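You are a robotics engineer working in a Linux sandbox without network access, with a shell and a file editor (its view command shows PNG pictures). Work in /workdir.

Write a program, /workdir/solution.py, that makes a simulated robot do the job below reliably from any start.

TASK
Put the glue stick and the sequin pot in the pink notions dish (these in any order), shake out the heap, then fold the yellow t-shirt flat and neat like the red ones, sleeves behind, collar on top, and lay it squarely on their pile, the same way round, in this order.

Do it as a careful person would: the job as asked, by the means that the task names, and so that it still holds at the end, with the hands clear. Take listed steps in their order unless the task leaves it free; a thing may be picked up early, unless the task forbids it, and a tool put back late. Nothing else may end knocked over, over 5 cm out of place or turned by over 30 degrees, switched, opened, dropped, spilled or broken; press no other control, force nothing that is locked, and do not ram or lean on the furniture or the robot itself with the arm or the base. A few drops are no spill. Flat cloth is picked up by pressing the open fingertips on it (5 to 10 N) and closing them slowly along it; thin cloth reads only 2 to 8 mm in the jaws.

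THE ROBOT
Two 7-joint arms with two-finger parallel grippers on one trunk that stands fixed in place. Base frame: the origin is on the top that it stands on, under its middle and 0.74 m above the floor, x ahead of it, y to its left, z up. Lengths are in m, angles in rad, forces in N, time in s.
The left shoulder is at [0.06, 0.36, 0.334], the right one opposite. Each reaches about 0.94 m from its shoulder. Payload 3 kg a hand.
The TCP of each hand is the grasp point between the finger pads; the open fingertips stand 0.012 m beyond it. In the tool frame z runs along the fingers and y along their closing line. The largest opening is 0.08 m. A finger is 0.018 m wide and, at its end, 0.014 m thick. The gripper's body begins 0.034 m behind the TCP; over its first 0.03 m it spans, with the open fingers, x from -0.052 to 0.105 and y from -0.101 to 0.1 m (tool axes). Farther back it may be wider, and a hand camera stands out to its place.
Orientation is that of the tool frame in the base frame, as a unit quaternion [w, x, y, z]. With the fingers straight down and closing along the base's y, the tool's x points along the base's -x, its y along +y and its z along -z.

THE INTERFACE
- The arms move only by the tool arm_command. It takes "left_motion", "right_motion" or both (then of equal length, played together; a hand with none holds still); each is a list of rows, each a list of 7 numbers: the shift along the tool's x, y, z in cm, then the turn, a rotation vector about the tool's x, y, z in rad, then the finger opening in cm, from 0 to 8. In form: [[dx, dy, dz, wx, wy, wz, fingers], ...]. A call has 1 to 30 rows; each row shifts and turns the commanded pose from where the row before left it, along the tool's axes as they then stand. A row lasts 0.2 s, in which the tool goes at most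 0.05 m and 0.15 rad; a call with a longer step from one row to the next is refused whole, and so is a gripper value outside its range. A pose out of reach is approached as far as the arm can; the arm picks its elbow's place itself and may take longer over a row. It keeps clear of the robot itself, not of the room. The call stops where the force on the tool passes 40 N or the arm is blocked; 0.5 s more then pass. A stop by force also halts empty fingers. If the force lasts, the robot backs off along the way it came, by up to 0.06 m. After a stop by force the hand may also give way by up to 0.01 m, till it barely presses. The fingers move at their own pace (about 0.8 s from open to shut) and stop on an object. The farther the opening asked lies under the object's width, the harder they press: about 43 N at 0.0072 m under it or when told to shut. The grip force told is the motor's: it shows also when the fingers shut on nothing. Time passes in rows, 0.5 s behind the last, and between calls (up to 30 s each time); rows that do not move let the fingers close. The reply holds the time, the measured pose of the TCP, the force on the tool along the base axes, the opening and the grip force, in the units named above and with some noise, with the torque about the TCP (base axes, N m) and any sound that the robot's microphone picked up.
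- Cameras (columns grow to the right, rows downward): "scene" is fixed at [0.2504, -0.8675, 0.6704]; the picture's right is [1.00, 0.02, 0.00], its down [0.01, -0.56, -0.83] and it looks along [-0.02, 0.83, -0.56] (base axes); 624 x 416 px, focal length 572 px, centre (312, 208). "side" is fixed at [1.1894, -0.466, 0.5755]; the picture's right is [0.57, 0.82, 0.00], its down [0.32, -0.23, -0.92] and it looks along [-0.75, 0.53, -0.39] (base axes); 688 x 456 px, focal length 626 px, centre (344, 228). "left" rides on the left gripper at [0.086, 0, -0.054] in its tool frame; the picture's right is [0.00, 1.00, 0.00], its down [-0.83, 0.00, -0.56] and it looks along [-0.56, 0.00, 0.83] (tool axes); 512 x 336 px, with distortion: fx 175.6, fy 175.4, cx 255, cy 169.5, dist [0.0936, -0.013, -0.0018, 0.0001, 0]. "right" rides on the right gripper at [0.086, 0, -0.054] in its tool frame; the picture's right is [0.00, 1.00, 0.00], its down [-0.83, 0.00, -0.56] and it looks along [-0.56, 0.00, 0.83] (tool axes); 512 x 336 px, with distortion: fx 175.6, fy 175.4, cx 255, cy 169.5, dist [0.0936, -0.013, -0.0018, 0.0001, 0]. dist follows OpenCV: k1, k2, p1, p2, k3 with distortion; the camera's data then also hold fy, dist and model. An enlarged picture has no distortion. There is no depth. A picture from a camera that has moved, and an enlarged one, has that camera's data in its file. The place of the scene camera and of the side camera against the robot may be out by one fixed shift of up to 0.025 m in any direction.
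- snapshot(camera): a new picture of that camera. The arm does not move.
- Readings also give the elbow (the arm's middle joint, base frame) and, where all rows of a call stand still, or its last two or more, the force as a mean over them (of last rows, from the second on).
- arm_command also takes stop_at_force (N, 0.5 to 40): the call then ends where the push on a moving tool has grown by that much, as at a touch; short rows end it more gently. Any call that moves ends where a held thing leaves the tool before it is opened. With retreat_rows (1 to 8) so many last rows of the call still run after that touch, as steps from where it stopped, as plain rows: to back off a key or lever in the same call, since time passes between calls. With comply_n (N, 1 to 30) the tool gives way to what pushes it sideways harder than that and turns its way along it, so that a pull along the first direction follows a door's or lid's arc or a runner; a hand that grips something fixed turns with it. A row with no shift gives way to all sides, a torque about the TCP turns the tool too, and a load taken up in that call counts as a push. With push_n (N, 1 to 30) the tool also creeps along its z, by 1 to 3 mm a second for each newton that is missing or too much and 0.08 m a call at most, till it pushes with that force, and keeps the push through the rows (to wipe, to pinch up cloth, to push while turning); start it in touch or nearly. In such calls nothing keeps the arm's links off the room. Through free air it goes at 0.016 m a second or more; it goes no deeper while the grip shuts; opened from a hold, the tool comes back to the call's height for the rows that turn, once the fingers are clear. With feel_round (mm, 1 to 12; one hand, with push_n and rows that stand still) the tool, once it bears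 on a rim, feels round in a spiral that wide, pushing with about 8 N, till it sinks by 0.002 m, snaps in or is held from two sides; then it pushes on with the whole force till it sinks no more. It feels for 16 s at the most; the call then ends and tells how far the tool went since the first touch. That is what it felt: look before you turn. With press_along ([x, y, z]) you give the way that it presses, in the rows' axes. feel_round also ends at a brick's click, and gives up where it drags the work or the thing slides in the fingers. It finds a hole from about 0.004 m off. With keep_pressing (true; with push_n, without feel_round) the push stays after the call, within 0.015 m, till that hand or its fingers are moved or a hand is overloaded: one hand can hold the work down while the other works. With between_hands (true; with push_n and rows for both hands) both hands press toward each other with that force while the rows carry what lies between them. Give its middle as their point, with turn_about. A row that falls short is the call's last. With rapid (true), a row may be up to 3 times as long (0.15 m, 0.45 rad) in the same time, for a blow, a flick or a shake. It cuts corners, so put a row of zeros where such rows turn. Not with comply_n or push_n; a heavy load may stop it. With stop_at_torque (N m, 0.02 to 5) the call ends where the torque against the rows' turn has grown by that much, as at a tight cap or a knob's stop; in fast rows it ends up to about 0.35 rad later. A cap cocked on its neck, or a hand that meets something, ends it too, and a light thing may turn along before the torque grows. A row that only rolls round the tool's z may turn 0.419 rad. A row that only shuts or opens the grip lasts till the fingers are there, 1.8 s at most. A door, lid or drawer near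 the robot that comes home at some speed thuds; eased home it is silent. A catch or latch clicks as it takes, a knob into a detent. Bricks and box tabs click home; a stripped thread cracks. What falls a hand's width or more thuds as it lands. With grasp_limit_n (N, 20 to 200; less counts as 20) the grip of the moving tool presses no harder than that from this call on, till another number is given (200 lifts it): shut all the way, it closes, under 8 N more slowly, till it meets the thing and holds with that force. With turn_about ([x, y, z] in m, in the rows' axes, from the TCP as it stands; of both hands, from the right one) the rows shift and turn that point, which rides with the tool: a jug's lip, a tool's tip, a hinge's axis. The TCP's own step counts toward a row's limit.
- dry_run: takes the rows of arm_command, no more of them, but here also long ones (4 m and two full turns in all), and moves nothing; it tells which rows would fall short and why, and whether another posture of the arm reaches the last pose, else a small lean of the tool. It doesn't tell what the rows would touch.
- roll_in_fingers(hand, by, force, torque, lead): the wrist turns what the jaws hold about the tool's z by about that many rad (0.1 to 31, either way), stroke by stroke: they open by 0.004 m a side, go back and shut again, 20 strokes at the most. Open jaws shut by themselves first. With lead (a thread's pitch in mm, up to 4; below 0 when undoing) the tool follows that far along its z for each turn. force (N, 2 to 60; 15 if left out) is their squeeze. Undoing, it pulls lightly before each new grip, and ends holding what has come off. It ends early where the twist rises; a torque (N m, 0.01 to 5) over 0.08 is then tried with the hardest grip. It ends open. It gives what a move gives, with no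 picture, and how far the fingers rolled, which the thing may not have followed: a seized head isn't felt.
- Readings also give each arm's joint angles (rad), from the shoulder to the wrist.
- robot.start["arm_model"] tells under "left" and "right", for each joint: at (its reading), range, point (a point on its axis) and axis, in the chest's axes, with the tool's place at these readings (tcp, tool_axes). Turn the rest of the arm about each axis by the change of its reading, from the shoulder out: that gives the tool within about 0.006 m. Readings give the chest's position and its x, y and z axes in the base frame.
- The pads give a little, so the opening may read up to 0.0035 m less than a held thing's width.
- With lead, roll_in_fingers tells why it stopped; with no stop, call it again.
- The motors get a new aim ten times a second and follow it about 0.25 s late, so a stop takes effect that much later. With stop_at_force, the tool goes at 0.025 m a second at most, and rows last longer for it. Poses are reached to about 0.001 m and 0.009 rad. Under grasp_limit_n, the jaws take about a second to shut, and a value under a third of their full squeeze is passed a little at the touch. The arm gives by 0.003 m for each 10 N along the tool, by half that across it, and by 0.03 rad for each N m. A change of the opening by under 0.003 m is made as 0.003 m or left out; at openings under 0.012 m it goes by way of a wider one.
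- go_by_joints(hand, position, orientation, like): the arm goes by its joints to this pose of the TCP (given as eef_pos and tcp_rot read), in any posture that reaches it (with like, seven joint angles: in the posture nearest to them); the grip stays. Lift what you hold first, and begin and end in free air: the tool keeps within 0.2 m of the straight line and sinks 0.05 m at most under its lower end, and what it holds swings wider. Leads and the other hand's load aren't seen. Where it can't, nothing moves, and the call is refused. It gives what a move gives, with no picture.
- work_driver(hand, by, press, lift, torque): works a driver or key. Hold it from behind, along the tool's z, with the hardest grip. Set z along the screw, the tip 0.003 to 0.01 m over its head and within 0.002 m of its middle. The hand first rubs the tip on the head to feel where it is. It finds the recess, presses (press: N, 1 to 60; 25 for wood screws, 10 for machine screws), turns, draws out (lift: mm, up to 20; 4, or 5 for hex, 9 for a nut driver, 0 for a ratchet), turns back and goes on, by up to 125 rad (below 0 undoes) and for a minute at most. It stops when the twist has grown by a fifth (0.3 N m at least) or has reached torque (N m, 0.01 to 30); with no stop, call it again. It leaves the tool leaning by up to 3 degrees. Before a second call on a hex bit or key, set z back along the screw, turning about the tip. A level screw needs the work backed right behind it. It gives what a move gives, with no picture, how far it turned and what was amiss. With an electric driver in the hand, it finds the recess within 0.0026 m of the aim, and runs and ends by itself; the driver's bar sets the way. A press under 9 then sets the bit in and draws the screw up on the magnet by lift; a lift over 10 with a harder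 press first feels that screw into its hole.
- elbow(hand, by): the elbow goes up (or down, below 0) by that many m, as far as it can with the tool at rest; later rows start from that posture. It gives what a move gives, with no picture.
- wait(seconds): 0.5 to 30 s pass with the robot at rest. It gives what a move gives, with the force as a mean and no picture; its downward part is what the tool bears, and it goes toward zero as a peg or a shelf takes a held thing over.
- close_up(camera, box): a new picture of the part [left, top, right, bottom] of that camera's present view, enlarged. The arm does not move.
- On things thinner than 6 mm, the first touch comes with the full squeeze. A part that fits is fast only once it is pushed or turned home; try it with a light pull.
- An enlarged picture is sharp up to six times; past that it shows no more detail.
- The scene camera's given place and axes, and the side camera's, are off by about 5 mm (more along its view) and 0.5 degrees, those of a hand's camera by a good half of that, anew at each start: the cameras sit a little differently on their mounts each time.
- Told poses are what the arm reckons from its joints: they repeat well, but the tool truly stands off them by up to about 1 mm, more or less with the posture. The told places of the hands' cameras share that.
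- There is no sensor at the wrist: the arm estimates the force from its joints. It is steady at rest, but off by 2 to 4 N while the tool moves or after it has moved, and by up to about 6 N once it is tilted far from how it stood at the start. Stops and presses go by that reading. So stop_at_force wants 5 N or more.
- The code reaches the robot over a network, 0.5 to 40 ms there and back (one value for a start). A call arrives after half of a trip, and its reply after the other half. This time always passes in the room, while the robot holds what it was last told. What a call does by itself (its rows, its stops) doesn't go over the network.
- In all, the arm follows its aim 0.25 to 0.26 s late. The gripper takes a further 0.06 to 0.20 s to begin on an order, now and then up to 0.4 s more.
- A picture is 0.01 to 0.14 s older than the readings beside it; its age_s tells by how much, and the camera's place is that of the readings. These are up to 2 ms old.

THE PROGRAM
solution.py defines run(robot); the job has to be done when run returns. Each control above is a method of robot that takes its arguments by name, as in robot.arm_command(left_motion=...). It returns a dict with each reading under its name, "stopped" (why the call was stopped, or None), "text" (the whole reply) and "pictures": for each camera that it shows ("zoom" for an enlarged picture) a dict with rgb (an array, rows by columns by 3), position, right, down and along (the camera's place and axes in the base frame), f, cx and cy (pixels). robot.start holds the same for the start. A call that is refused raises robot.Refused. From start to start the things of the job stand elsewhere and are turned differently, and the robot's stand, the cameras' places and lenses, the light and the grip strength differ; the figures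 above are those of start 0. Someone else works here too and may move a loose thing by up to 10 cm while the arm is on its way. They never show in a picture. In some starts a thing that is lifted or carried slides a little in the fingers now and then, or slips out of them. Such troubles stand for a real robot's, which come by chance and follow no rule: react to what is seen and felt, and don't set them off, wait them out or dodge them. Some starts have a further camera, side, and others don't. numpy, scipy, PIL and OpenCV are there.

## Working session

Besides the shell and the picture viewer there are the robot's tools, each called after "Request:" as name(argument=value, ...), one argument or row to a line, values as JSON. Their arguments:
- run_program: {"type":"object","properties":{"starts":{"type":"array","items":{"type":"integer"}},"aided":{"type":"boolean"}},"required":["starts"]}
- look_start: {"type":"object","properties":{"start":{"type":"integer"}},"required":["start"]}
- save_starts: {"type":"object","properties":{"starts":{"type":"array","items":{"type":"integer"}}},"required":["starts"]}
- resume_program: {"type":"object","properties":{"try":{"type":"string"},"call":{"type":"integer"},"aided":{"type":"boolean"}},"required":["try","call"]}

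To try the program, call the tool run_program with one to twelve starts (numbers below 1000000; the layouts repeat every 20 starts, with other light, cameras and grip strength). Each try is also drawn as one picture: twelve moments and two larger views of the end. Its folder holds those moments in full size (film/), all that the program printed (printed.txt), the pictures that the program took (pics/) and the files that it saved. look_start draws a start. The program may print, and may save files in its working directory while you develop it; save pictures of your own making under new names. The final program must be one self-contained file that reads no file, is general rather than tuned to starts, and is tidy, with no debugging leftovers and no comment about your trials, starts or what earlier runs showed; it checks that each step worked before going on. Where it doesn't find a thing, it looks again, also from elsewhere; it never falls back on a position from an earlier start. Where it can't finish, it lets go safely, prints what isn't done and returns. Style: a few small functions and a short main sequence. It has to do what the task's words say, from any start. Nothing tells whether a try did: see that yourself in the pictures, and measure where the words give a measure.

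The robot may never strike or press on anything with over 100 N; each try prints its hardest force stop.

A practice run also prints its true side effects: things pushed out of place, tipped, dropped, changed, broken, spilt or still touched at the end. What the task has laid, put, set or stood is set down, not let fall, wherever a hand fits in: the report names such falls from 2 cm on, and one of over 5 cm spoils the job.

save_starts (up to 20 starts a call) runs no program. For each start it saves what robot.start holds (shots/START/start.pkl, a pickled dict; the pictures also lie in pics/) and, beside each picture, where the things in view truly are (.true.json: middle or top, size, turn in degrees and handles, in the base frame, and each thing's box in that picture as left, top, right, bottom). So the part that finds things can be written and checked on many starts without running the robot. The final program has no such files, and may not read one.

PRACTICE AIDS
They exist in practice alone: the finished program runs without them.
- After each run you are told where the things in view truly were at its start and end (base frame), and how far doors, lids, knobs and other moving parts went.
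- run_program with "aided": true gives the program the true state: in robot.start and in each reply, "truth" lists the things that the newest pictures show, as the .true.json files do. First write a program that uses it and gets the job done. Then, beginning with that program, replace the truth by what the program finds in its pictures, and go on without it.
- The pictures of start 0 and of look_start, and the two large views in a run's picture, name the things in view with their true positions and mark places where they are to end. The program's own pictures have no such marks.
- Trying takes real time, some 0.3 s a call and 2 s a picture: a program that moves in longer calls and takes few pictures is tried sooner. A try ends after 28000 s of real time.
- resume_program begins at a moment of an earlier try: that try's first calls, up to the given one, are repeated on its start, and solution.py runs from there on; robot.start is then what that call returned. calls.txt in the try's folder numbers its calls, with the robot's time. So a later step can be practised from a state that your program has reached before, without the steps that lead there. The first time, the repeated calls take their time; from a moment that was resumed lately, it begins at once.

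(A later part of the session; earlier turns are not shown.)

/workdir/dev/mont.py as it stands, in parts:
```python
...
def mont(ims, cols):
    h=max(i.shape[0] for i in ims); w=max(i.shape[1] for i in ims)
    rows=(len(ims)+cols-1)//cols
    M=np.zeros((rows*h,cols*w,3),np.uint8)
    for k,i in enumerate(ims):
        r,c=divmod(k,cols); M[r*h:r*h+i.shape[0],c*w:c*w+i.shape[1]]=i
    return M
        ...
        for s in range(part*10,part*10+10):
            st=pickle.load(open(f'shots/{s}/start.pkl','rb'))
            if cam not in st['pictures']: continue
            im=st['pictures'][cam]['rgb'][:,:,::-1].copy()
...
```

View /workdir/dev/out/scene0.png

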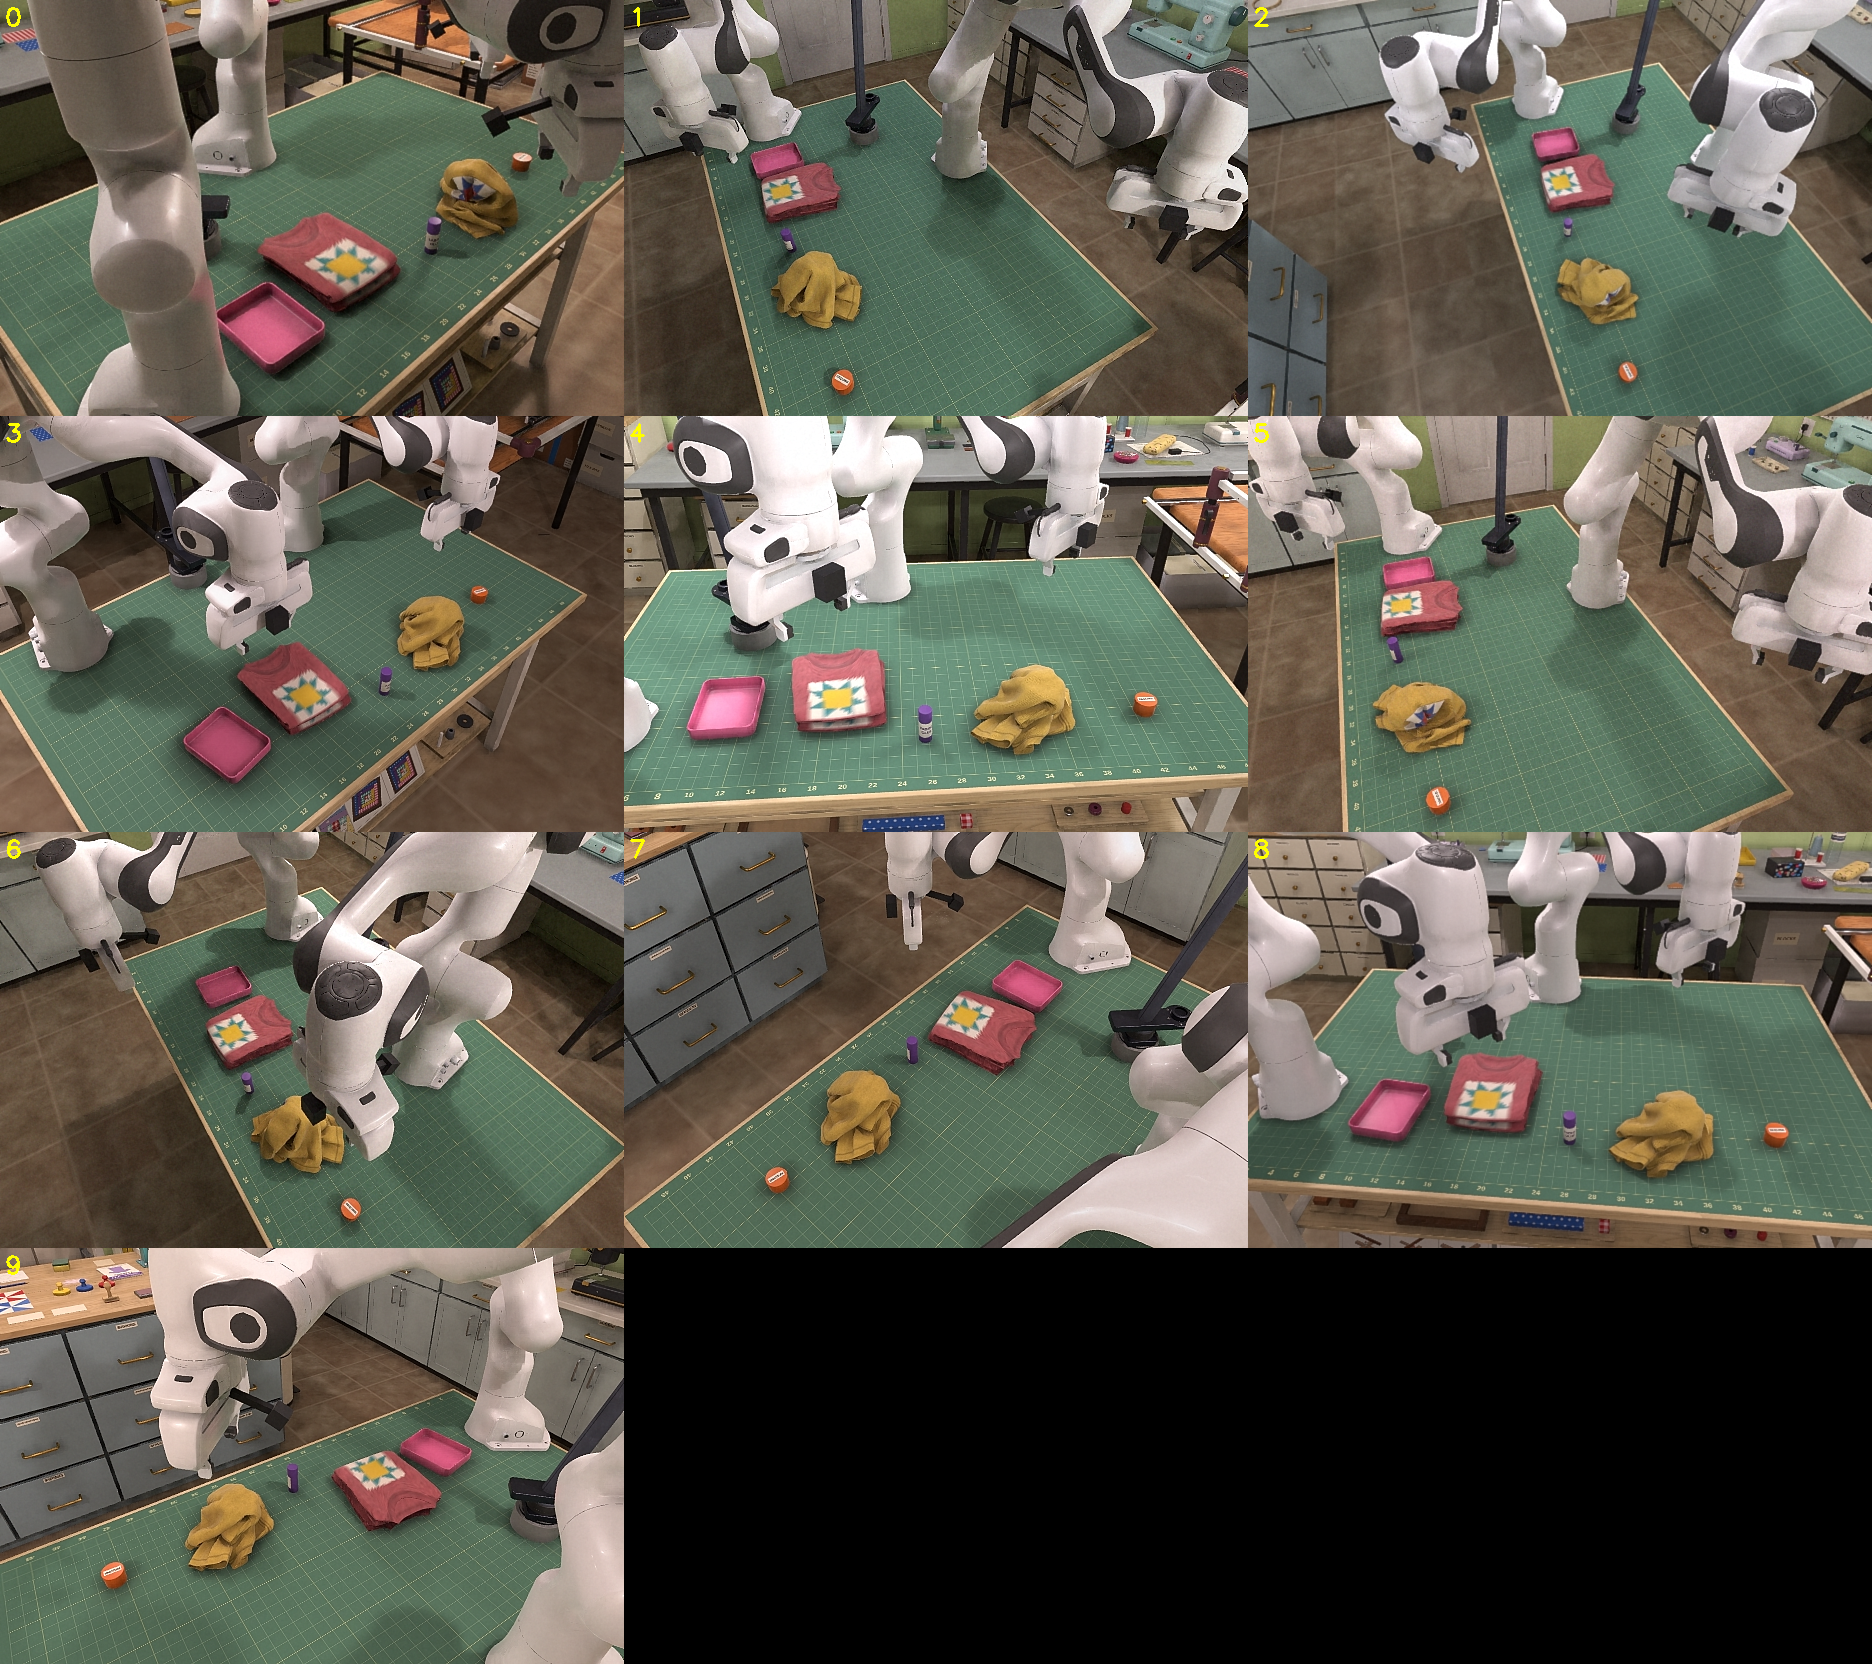

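View /workdir/dev/out/scene1.png

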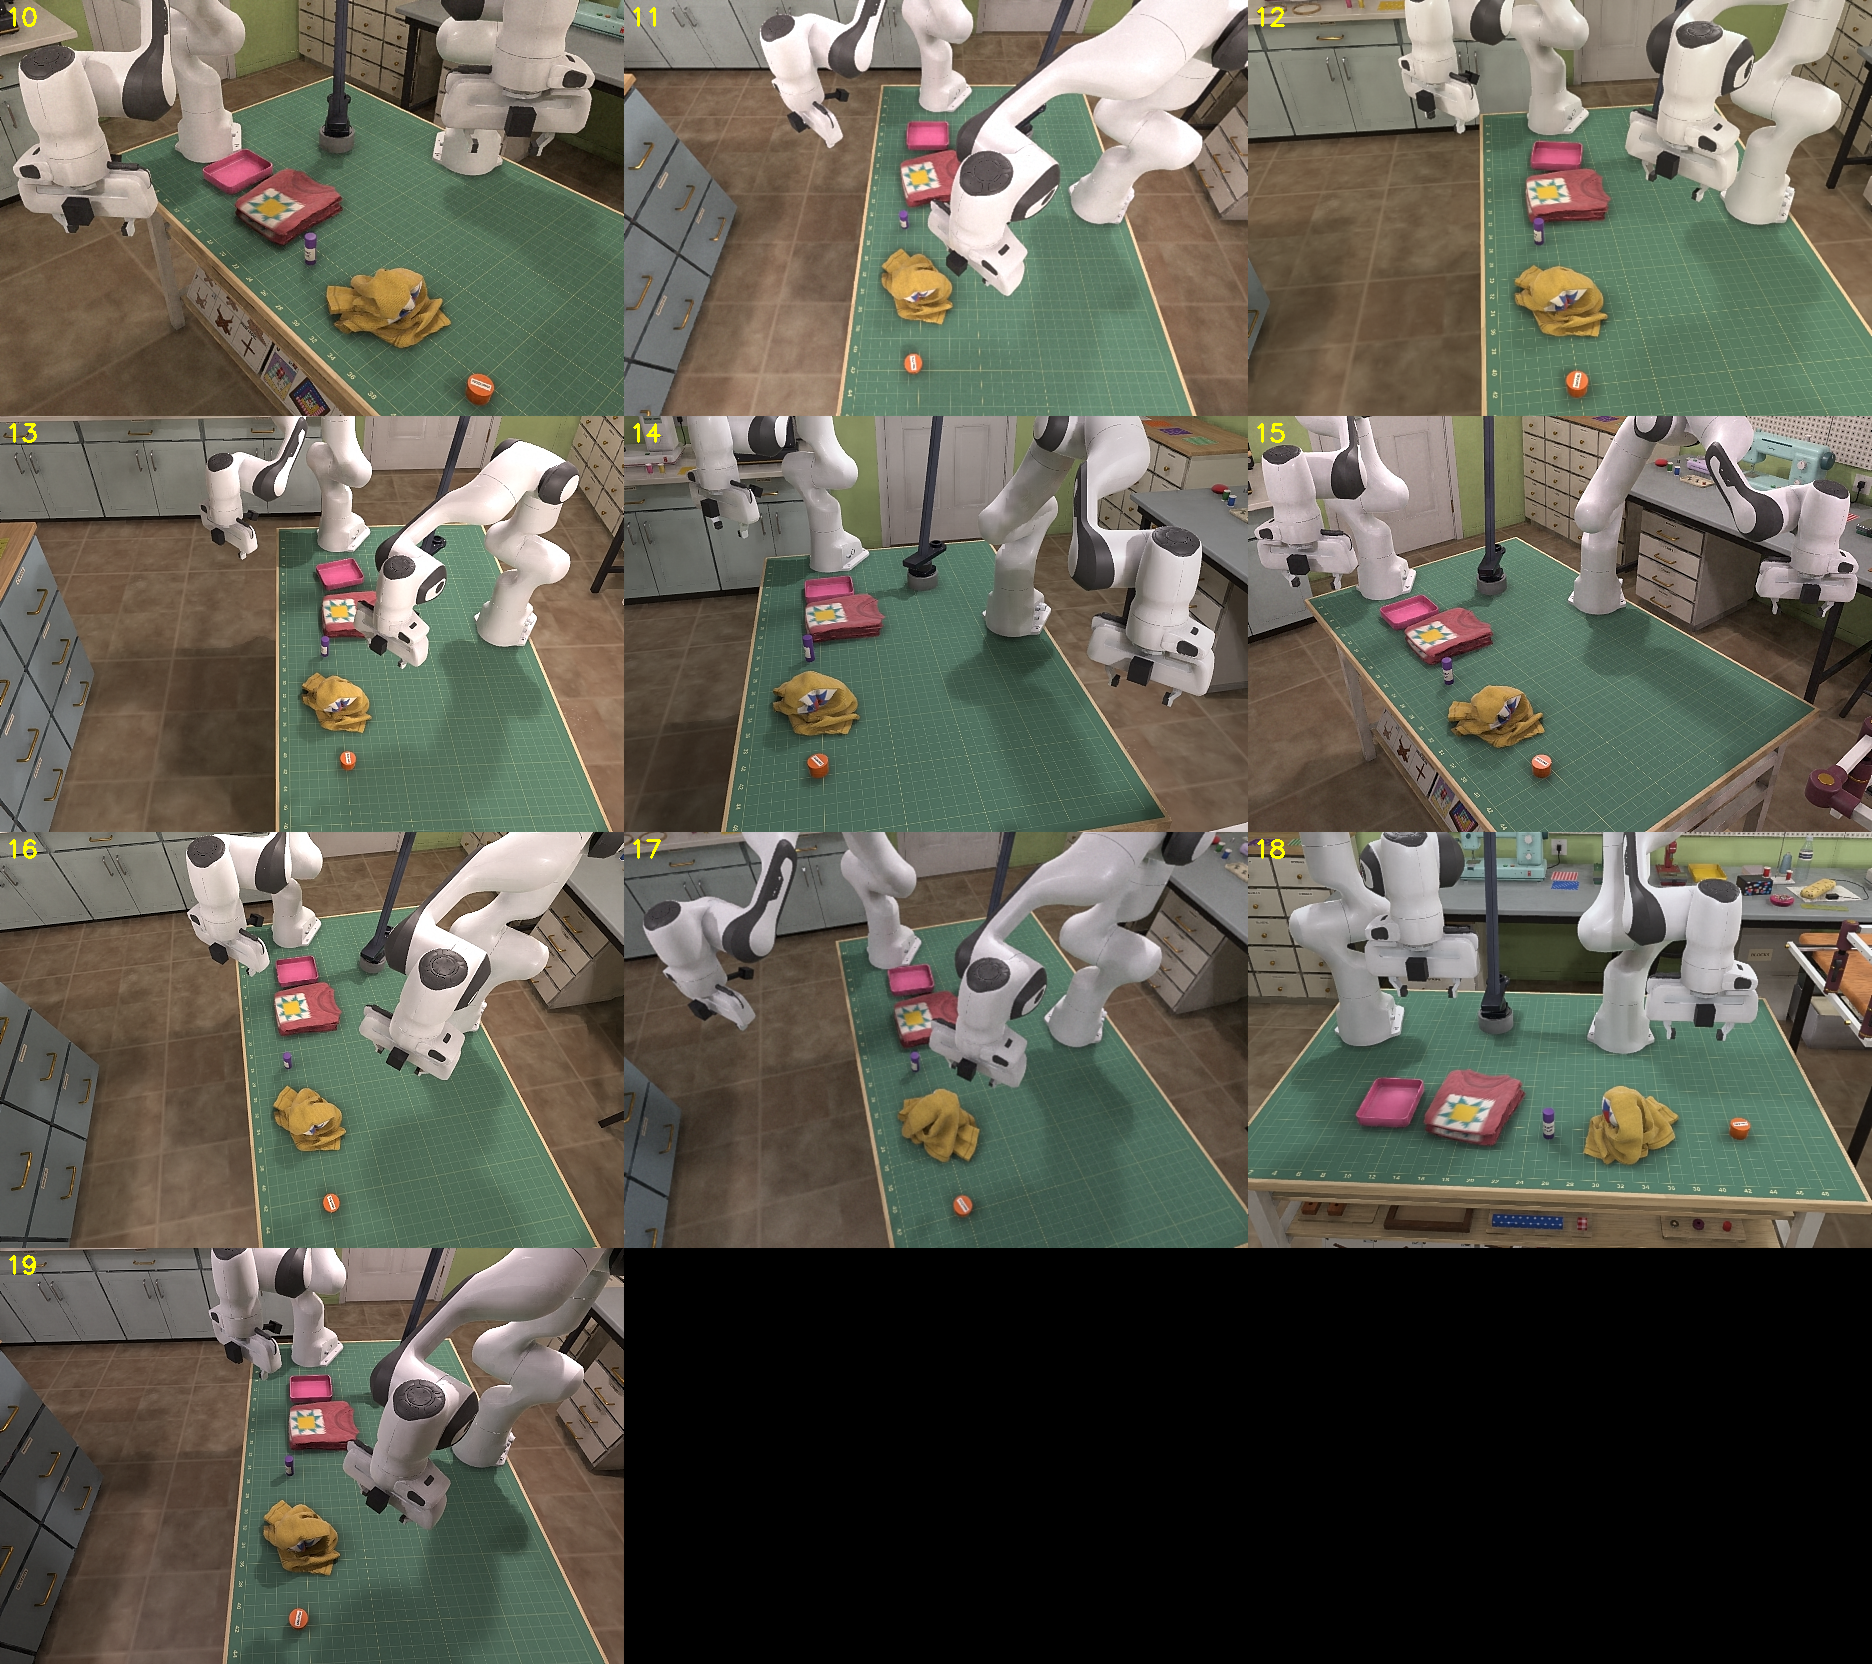

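```bash
cd /workdir; python3 - <<'E'
import json,pickle,glob
for s in range(20):
    seen={}
    for c in ['scene','side','left','right']:
        for t in json.load(open(f'shots/{s}/pics/000_{c}.true.json'))['things']:
            key=(t['name'],tuple(t.get('centre',t.get('top'))))
            seen[key]=t
    print('---',s)
    for (n,c),t in sorted(seen.items()):
        print('  ',n,c,t.get('size'),t.get('yaw'),t.get('tilt'),t.get('top_z',''),t.get('lies_open',''))
E
```

```text
--- 0
   folded red t-shirt (0.251, -0.049, 0.031) [0.189, 0.229, 0.021] 44.0 0  
   folded red t-shirt (0.259, -0.043, 0.01) [0.189, 0.229, 0.021] 42.0 0  
   glue stick (0.455, -0.005, 0.036) [0.025, 0.025, 0.072] 21.0 0  
   pink notions dish (0.163, -0.217, 0.004) [0.108, 0.138] 44.0 None  
   sequin pot (0.714, 0.312, 0.015) [0.042, 0.042, 0.03] 46.0 0  
   yellow t-shirt (0.571, 0.151, 0.032) None None None 0.111 0.21
--- 1
   folded red t-shirt (0.334, -0.059, 0.031) [0.189, 0.229, 0.021] 40.0 0  
   folded red t-shirt (0.345, -0.051, 0.01) [0.189, 0.229, 0.021] 37.0 0  
   glue stick (0.534, 0.017, 0.036) [0.025, 0.025, 0.072] 39.0 0  
   label feeder (0.424, -0.042, -0.117) [0.12, 0.118, 0.075] 45.0 0  
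   notions dish (0.22, -0.214, 0.014) [0.12, 0.15, 0.028] 43.0 0  
   pink notions dish (0.22, -0.214, 0.004) [0.108, 0.138] 43.0 None  
   quilting frame back left post lock (0.66, 1.046, 0.125) None None None  
   quilting frame front left post lock (0.848, 0.871, 0.125) None None None  
   sequin pot (0.829, 0.309, 0.015) [0.042, 0.042, 0.03] 78.0 0  
   yellow t-shirt (0.642, 0.151, 0.032) None None None 0.111 0.21
--- 2
   glue stick (0.525, 0.009, 0.036) [0.025, 0.025, 0.072] 42.0 0  
   pink notions dish (0.216, -0.185, 0.004) [0.108, 0.138] 39.0 None  
   sequin pot (0.822, 0.307, 0.015) [0.042, 0.042, 0.03] 50.0 0  
   yellow t-shirt (0.659, 0.16, 0.032) None None None 0.111 0.21
--- 3
   folded red t-shirt (0.504, -0.045, 0.031) [0.189, 0.229, 0.021] 87.0 0  
   folded red t-shirt (0.506, -0.033, 0.01) [0.189, 0.229, 0.021] 84.0 0  
   glue stick (0.649, 0.111, 0.036) [0.025, 0.025, 0.072] 110.0 0  
   notions dish (0.539, -0.247, 0.014) [0.12, 0.15, 0.028] 100.0 0  
   pink notions dish (0.539, -0.247, 0.004) [0.108, 0.138] 100.0 None  
   sequin pot (0.594, 0.536, 0.015) [0.042, 0.042, 0.03] 71.0 0  
   yellow t-shirt (0.603, 0.329, 0.032) None None None 0.111 0.21
--- 4
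   folded red t-shirt (0.294, 0.001, 0.031) [0.189, 0.229, 0.021] 51.0 0  
   folded red t-shirt (0.296, 0.005, 0.01) [0.189, 0.229, 0.021] 49.0 0  
   glue stick (0.514, 0.021, 0.036) [0.025, 0.025, 0.072] 56.0 0  
   pink notions dish (0.178, -0.179, 0.004) [0.108, 0.138] 47.0 None  
   sequin pot (0.786, 0.359, 0.015) [0.042, 0.042, 0.03] 42.0 0  
   yellow t-shirt (0.624, 0.195, 0.032) None None None 0.111 0.21
--- 5
   folded red t-shirt (0.343, -0.067, 0.031) [0.189, 0.229, 0.021] 38.0 0  
   folded red t-shirt (0.355, -0.059, 0.01) [0.189, 0.229, 0.021] 36.0 0  
   glue stick (0.531, -0.01, 0.036) [0.025, 0.025, 0.072] 10.0 0  
   notions dish (0.217, -0.215, 0.014) [0.12, 0.15, 0.028] 43.0 0  
   pink notions dish (0.217, -0.215, 0.004) [0.108, 0.138] 43.0 None  
   quilting frame back left post lock (0.659, 1.046, 0.125) None None None  
   quilting frame front left post lock (0.848, 0.871, 0.125) None None None  
   quilting frame left rail knob (0.861, 0.929, 0.215) None None None  
   sequin pot (0.813, 0.315, 0.015) [0.042, 0.042, 0.03] 54.0 0  
   yellow t-shirt (0.659, 0.16, 0.032) None None None 0.111 0.21
--- 6
   folded red t-shirt (0.392, 0.014, 0.031) [0.189, 0.229, 0.021] 90.0 0  
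   folded red t-shirt (0.393, 0.023, 0.01) [0.189, 0.229, 0.021] 88.0 0  
   glue stick (0.486, 0.183, 0.036) [0.025, 0.025, 0.072] 73.0 0  
   notions dish (0.381, -0.191, 0.014) [0.12, 0.15, 0.028] 86.0 0  
   pink notions dish (0.381, -0.191, 0.004) [0.108, 0.138] 86.0 None  
   sequin pot (0.444, 0.574, 0.015) [0.042, 0.042, 0.03] 102.0 0  
   yellow t-shirt (0.447, 0.361, 0.032) None None None 0.111 0.21
--- 7
   folded red t-shirt (0.346, -0.065, 0.031) [0.189, 0.229, 0.021] 57.0 0  
   folded red t-shirt (0.346, -0.062, 0.01) [0.189, 0.229, 0.021] 55.0 0  
   glue stick (0.525, 0.003, 0.036) [0.025, 0.025, 0.072] 35.0 0  
   label feeder (0.424, -0.042, -0.117) [0.12, 0.118, 0.075] 45.0 0  
   notions dish (0.22, -0.215, 0.014) [0.12, 0.15, 0.028] 47.0 0  
   pink notions dish (0.22, -0.215, 0.004) [0.108, 0.138] 47.0 None  
   quilting frame back left post lock (0.659, 1.046, 0.125) None None None  
   quilting frame front left post lock (0.848, 0.871, 0.125) None None None  
   sequin pot (0.801, 0.304, 0.015) [0.042, 0.042, 0.03] 34.0 0  
   yellow t-shirt (0.642, 0.151, 0.032) None None None 0.111 0.21
--- 8
   folded red t-shirt (0.319, -0.032, 0.031) [0.189, 0.229, 0.021] 45.0 0  
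   folded red t-shirt (0.326, -0.026, 0.01) [0.189, 0.229, 0.021] 43.0 0  
   glue stick (0.536, 0.007, 0.036) [0.025, 0.025, 0.072] 58.0 0  
   notions dish (0.233, -0.233, 0.014) [0.12, 0.15, 0.028] 38.0 0  
   pink notions dish (0.233, -0.233, 0.004) [0.108, 0.138] 38.0 None  
   sequin pot (0.798, 0.32, 0.015) [0.042, 0.042, 0.03] 50.0 0  
   yellow t-shirt (0.659, 0.16, 0.032) None None None 0.111 0.21
--- 9
   glue stick (0.545, -0.005, 0.036) [0.025, 0.025, 0.072] 57.0 0  
   pink notions dish (0.215, -0.211, 0.004) [0.108, 0.138] 57.0 None  
   sequin pot (0.818, 0.323, 0.015) [0.042, 0.042, 0.03] 41.0 0  
   yellow t-shirt (0.642, 0.151, 0.032) None None None 0.111 0.21
--- 10
   glue stick (0.494, -0.034, 0.036) [0.025, 0.025, 0.072] 38.0 0  
   pink notions dish (0.183, -0.249, 0.004) [0.108, 0.138] 49.0 None  
   sequin pot (0.793, 0.271, 0.015) [0.042, 0.042, 0.03] 68.0 0  
   yellow t-shirt (0.624, 0.125, 0.032) None None None 0.111 0.21
--- 11
   folded red t-shirt (0.351, -0.069, 0.031) [0.189, 0.229, 0.021] 60.0 0  
   folded red t-shirt (0.351, -0.066, 0.01) [0.189, 0.229, 0.021] 57.0 0  
   glue stick (0.546, -0.013, 0.036) [0.025, 0.025, 0.072] 53.0 0  
   pink notions dish (0.234, -0.232, 0.004) [0.108, 0.138] 45.0 None  
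   sequin pot (0.8, 0.302, 0.015) [0.042, 0.042, 0.03] 54.0 0  
   yellow t-shirt (0.659, 0.16, 0.032) None None None 0.111 0.21
--- 12
   folded red t-shirt (0.348, -0.056, 0.031) [0.189, 0.229, 0.021] 48.0 0  
   folded red t-shirt (0.352, -0.051, 0.01) [0.189, 0.229, 0.021] 45.0 0  
   glue stick (0.529, -0.009, 0.036) [0.025, 0.025, 0.072] 48.0 0  
   pink notions dish (0.211, -0.206, 0.004) [0.108, 0.138] 34.0 None  
   sequin pot (0.806, 0.32, 0.015) [0.042, 0.042, 0.03] 27.0 0  
   yellow t-shirt (0.659, 0.16, 0.032) None None None 0.111 0.21
--- 13
   glue stick (0.53, 0.002, 0.036) [0.025, 0.025, 0.072] 51.0 0  
   pink notions dish (0.213, -0.207, 0.004) [0.108, 0.138] 60.0 None  
   sequin pot (0.784, 0.312, 0.015) [0.042, 0.042, 0.03] 47.0 0  
   yellow t-shirt (0.659, 0.16, 0.032) None None None 0.111 0.21
--- 14
   folded red t-shirt (0.326, -0.045, 0.031) [0.189, 0.229, 0.021] 51.0 0  
   folded red t-shirt (0.328, -0.04, 0.01) [0.189, 0.229, 0.021] 48.0 0  
   glue stick (0.518, 0.001, 0.036) [0.025, 0.025, 0.072] 37.0 0  
   pink notions dish (0.223, -0.208, 0.004) [0.108, 0.138] 47.0 None  
   quilting frame back left post lock (0.659, 1.046, 0.125) None None None  
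   quilting frame front left post lock (0.848, 0.871, 0.125) None None None  
   sequin pot (0.795, 0.305, 0.015) [0.042, 0.042, 0.03] 77.0 0  
   yellow t-shirt (0.659, 0.16, 0.032) None None None 0.111 0.21
--- 15
   glue stick (0.52, 0.004, 0.036) [0.025, 0.025, 0.072] 60.0 0  
   pink notions dish (0.212, -0.212, 0.004) [0.108, 0.138] 45.0 None  
   quilting frame back left post lock (0.66, 1.046, 0.125) None None None  
   quilting frame front left post lock (0.848, 0.871, 0.125) None None None  
   sequin pot (0.799, 0.292, 0.015) [0.042, 0.042, 0.03] 57.0 0  
   yellow t-shirt (0.659, 0.16, 0.032) None None None 0.111 0.21
--- 16
   folded red t-shirt (0.333, -0.074, 0.031) [0.189, 0.229, 0.021] 48.0 0  
   folded red t-shirt (0.338, -0.068, 0.01) [0.189, 0.229, 0.021] 45.0 0  
   glue stick (0.549, 0.0, 0.036) [0.025, 0.025, 0.072] 28.0 0  
   pink notions dish (0.212, -0.212, 0.004) [0.108, 0.138] 45.0 None  
   sequin pot (0.809, 0.336, 0.015) [0.042, 0.042, 0.03] 55.0 0  
   yellow t-shirt (0.659, 0.16, 0.032) None None None 0.111 0.21
--- 17
   glue stick (0.445, 0.002, 0.036) [0.025, 0.025, 0.072] 30.0 0  
   pink notions dish (0.138, -0.207, 0.004) [0.108, 0.138] 41.0 None  
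   sequin pot (0.728, 0.305, 0.015) [0.042, 0.042, 0.03] 63.0 0  
   yellow t-shirt (0.571, 0.151, 0.032) None None None 0.111 0.21
--- 18
   folded red t-shirt (0.379, 0.003, 0.031) [0.189, 0.229, 0.021] 79.0 0  
   folded red t-shirt (0.382, 0.016, 0.01) [0.189, 0.229, 0.021] 77.0 0  
   glue stick (0.463, 0.183, 0.036) [0.025, 0.025, 0.072] 95.0 0  
   notions dish (0.38, -0.194, 0.014) [0.12, 0.15, 0.028] 89.0 0  
   pink notions dish (0.38, -0.194, 0.004) [0.108, 0.138] 89.0 None  
   sequin pot (0.436, 0.607, 0.015) [0.042, 0.042, 0.03] 99.0 0  
   yellow t-shirt (0.447, 0.361, 0.032) None None None 0.111 0.21
--- 19
   folded red t-shirt (0.319, -0.056, 0.031) [0.189, 0.229, 0.021] 47.0 0  
   folded red t-shirt (0.324, -0.051, 0.01) [0.189, 0.229, 0.021] 45.0 0  
   glue stick (0.523, -0.013, 0.036) [0.025, 0.025, 0.072] 47.0 0  
   notions dish (0.212, -0.212, 0.014) [0.12, 0.15, 0.028] 45.0 0  
   pink notions dish (0.212, -0.212, 0.004) [0.108, 0.138] 45.0 None  
   sequin pot (0.809, 0.297, 0.015) [0.042, 0.042, 0.03] 32.0 0  
   yellow t-shirt (0.659, 0.16, 0.032) None None None 0.111 0.21
```

```bash
cd /workdir; cat > dev/geo.py <<'E'
import numpy as np, cv2
def project(p, P):
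    P=np.asarray(P,float); d=P-np.asarray(p['position'])
    z=d@np.asarray(p['along']); zz=np.where(z>1e-3,z,1e-3)
    x=d@np.asarray(p['right'])/zz; y=d@np.asarray(p['down'])/zz
    ok=z>1e-3
    if p.get('dist') is not None:
        k1,k2,p1,p2,k3=p['dist']; r2=x*x+y*y
        ok&=r2<4.0
        g=1+k1*r2+k2*r2**2+k3*r2**3
        x,y=x*g+2*p1*x*y+p2*(r2+2*x*x), y*g+p1*(r2+2*y*y)+2*p2*x*y
    u=x*p['f']+p['cx']; v=y*p.get('fy',p['f'])+p['cy']
    return np.where(ok,u,-1e4),np.where(ok,v,-1e4)
def ortho(p,x0=-0.4,x1=1.2,y0=-0.7,y1=1.1,res=0.003,z=0):
    xs=np.arange(x1,x0,-res); ys=np.arange(y1,y0,-res)
    X,Y=np.meshgrid(xs,ys,indexing='ij')
    u,v=project(p,np.stack([X,Y,np.full_like(X,z)],-1))
    return cv2.remap(np.ascontiguousarray(p['rgb']),u.astype(np.float32),v.astype(np.float32),cv2.INTER_LINEAR)
E
python3 - <<'E'
import sys; sys.path.insert(0,'dev')
from geo import *; from mont import mont; import pickle
ims=[]
for s in [0,1,3,6,10,18]:
    st=pickle.load(open(f'shots/{s}/start.pkl','rb'))
    for c in ['scene','side']:
        im=ortho(st['pictures'][c],res=0.004)[:,:,::-1].copy()
        f=lambda x,y:(int((1.1-y)/0.004),int((1.2-x)/0.004))
        for y in (.36,-.36):
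            cv2.circle(im,f(.06,y),3,(0,0,255),-1); cv2.circle(im,f(.06,y),int(.8/.004),(0,0,255),1)
        cv2.circle(im,f(0,0),3,(255,0,0),-1)
        cv2.putText(im,f'{s} {c}',(5,25),0,0.8,(0,255,255),2)
        ims.append(im)
cv2.imwrite('dev/out/o.png',mont(ims,4))
E
```

```text
(no output)
```

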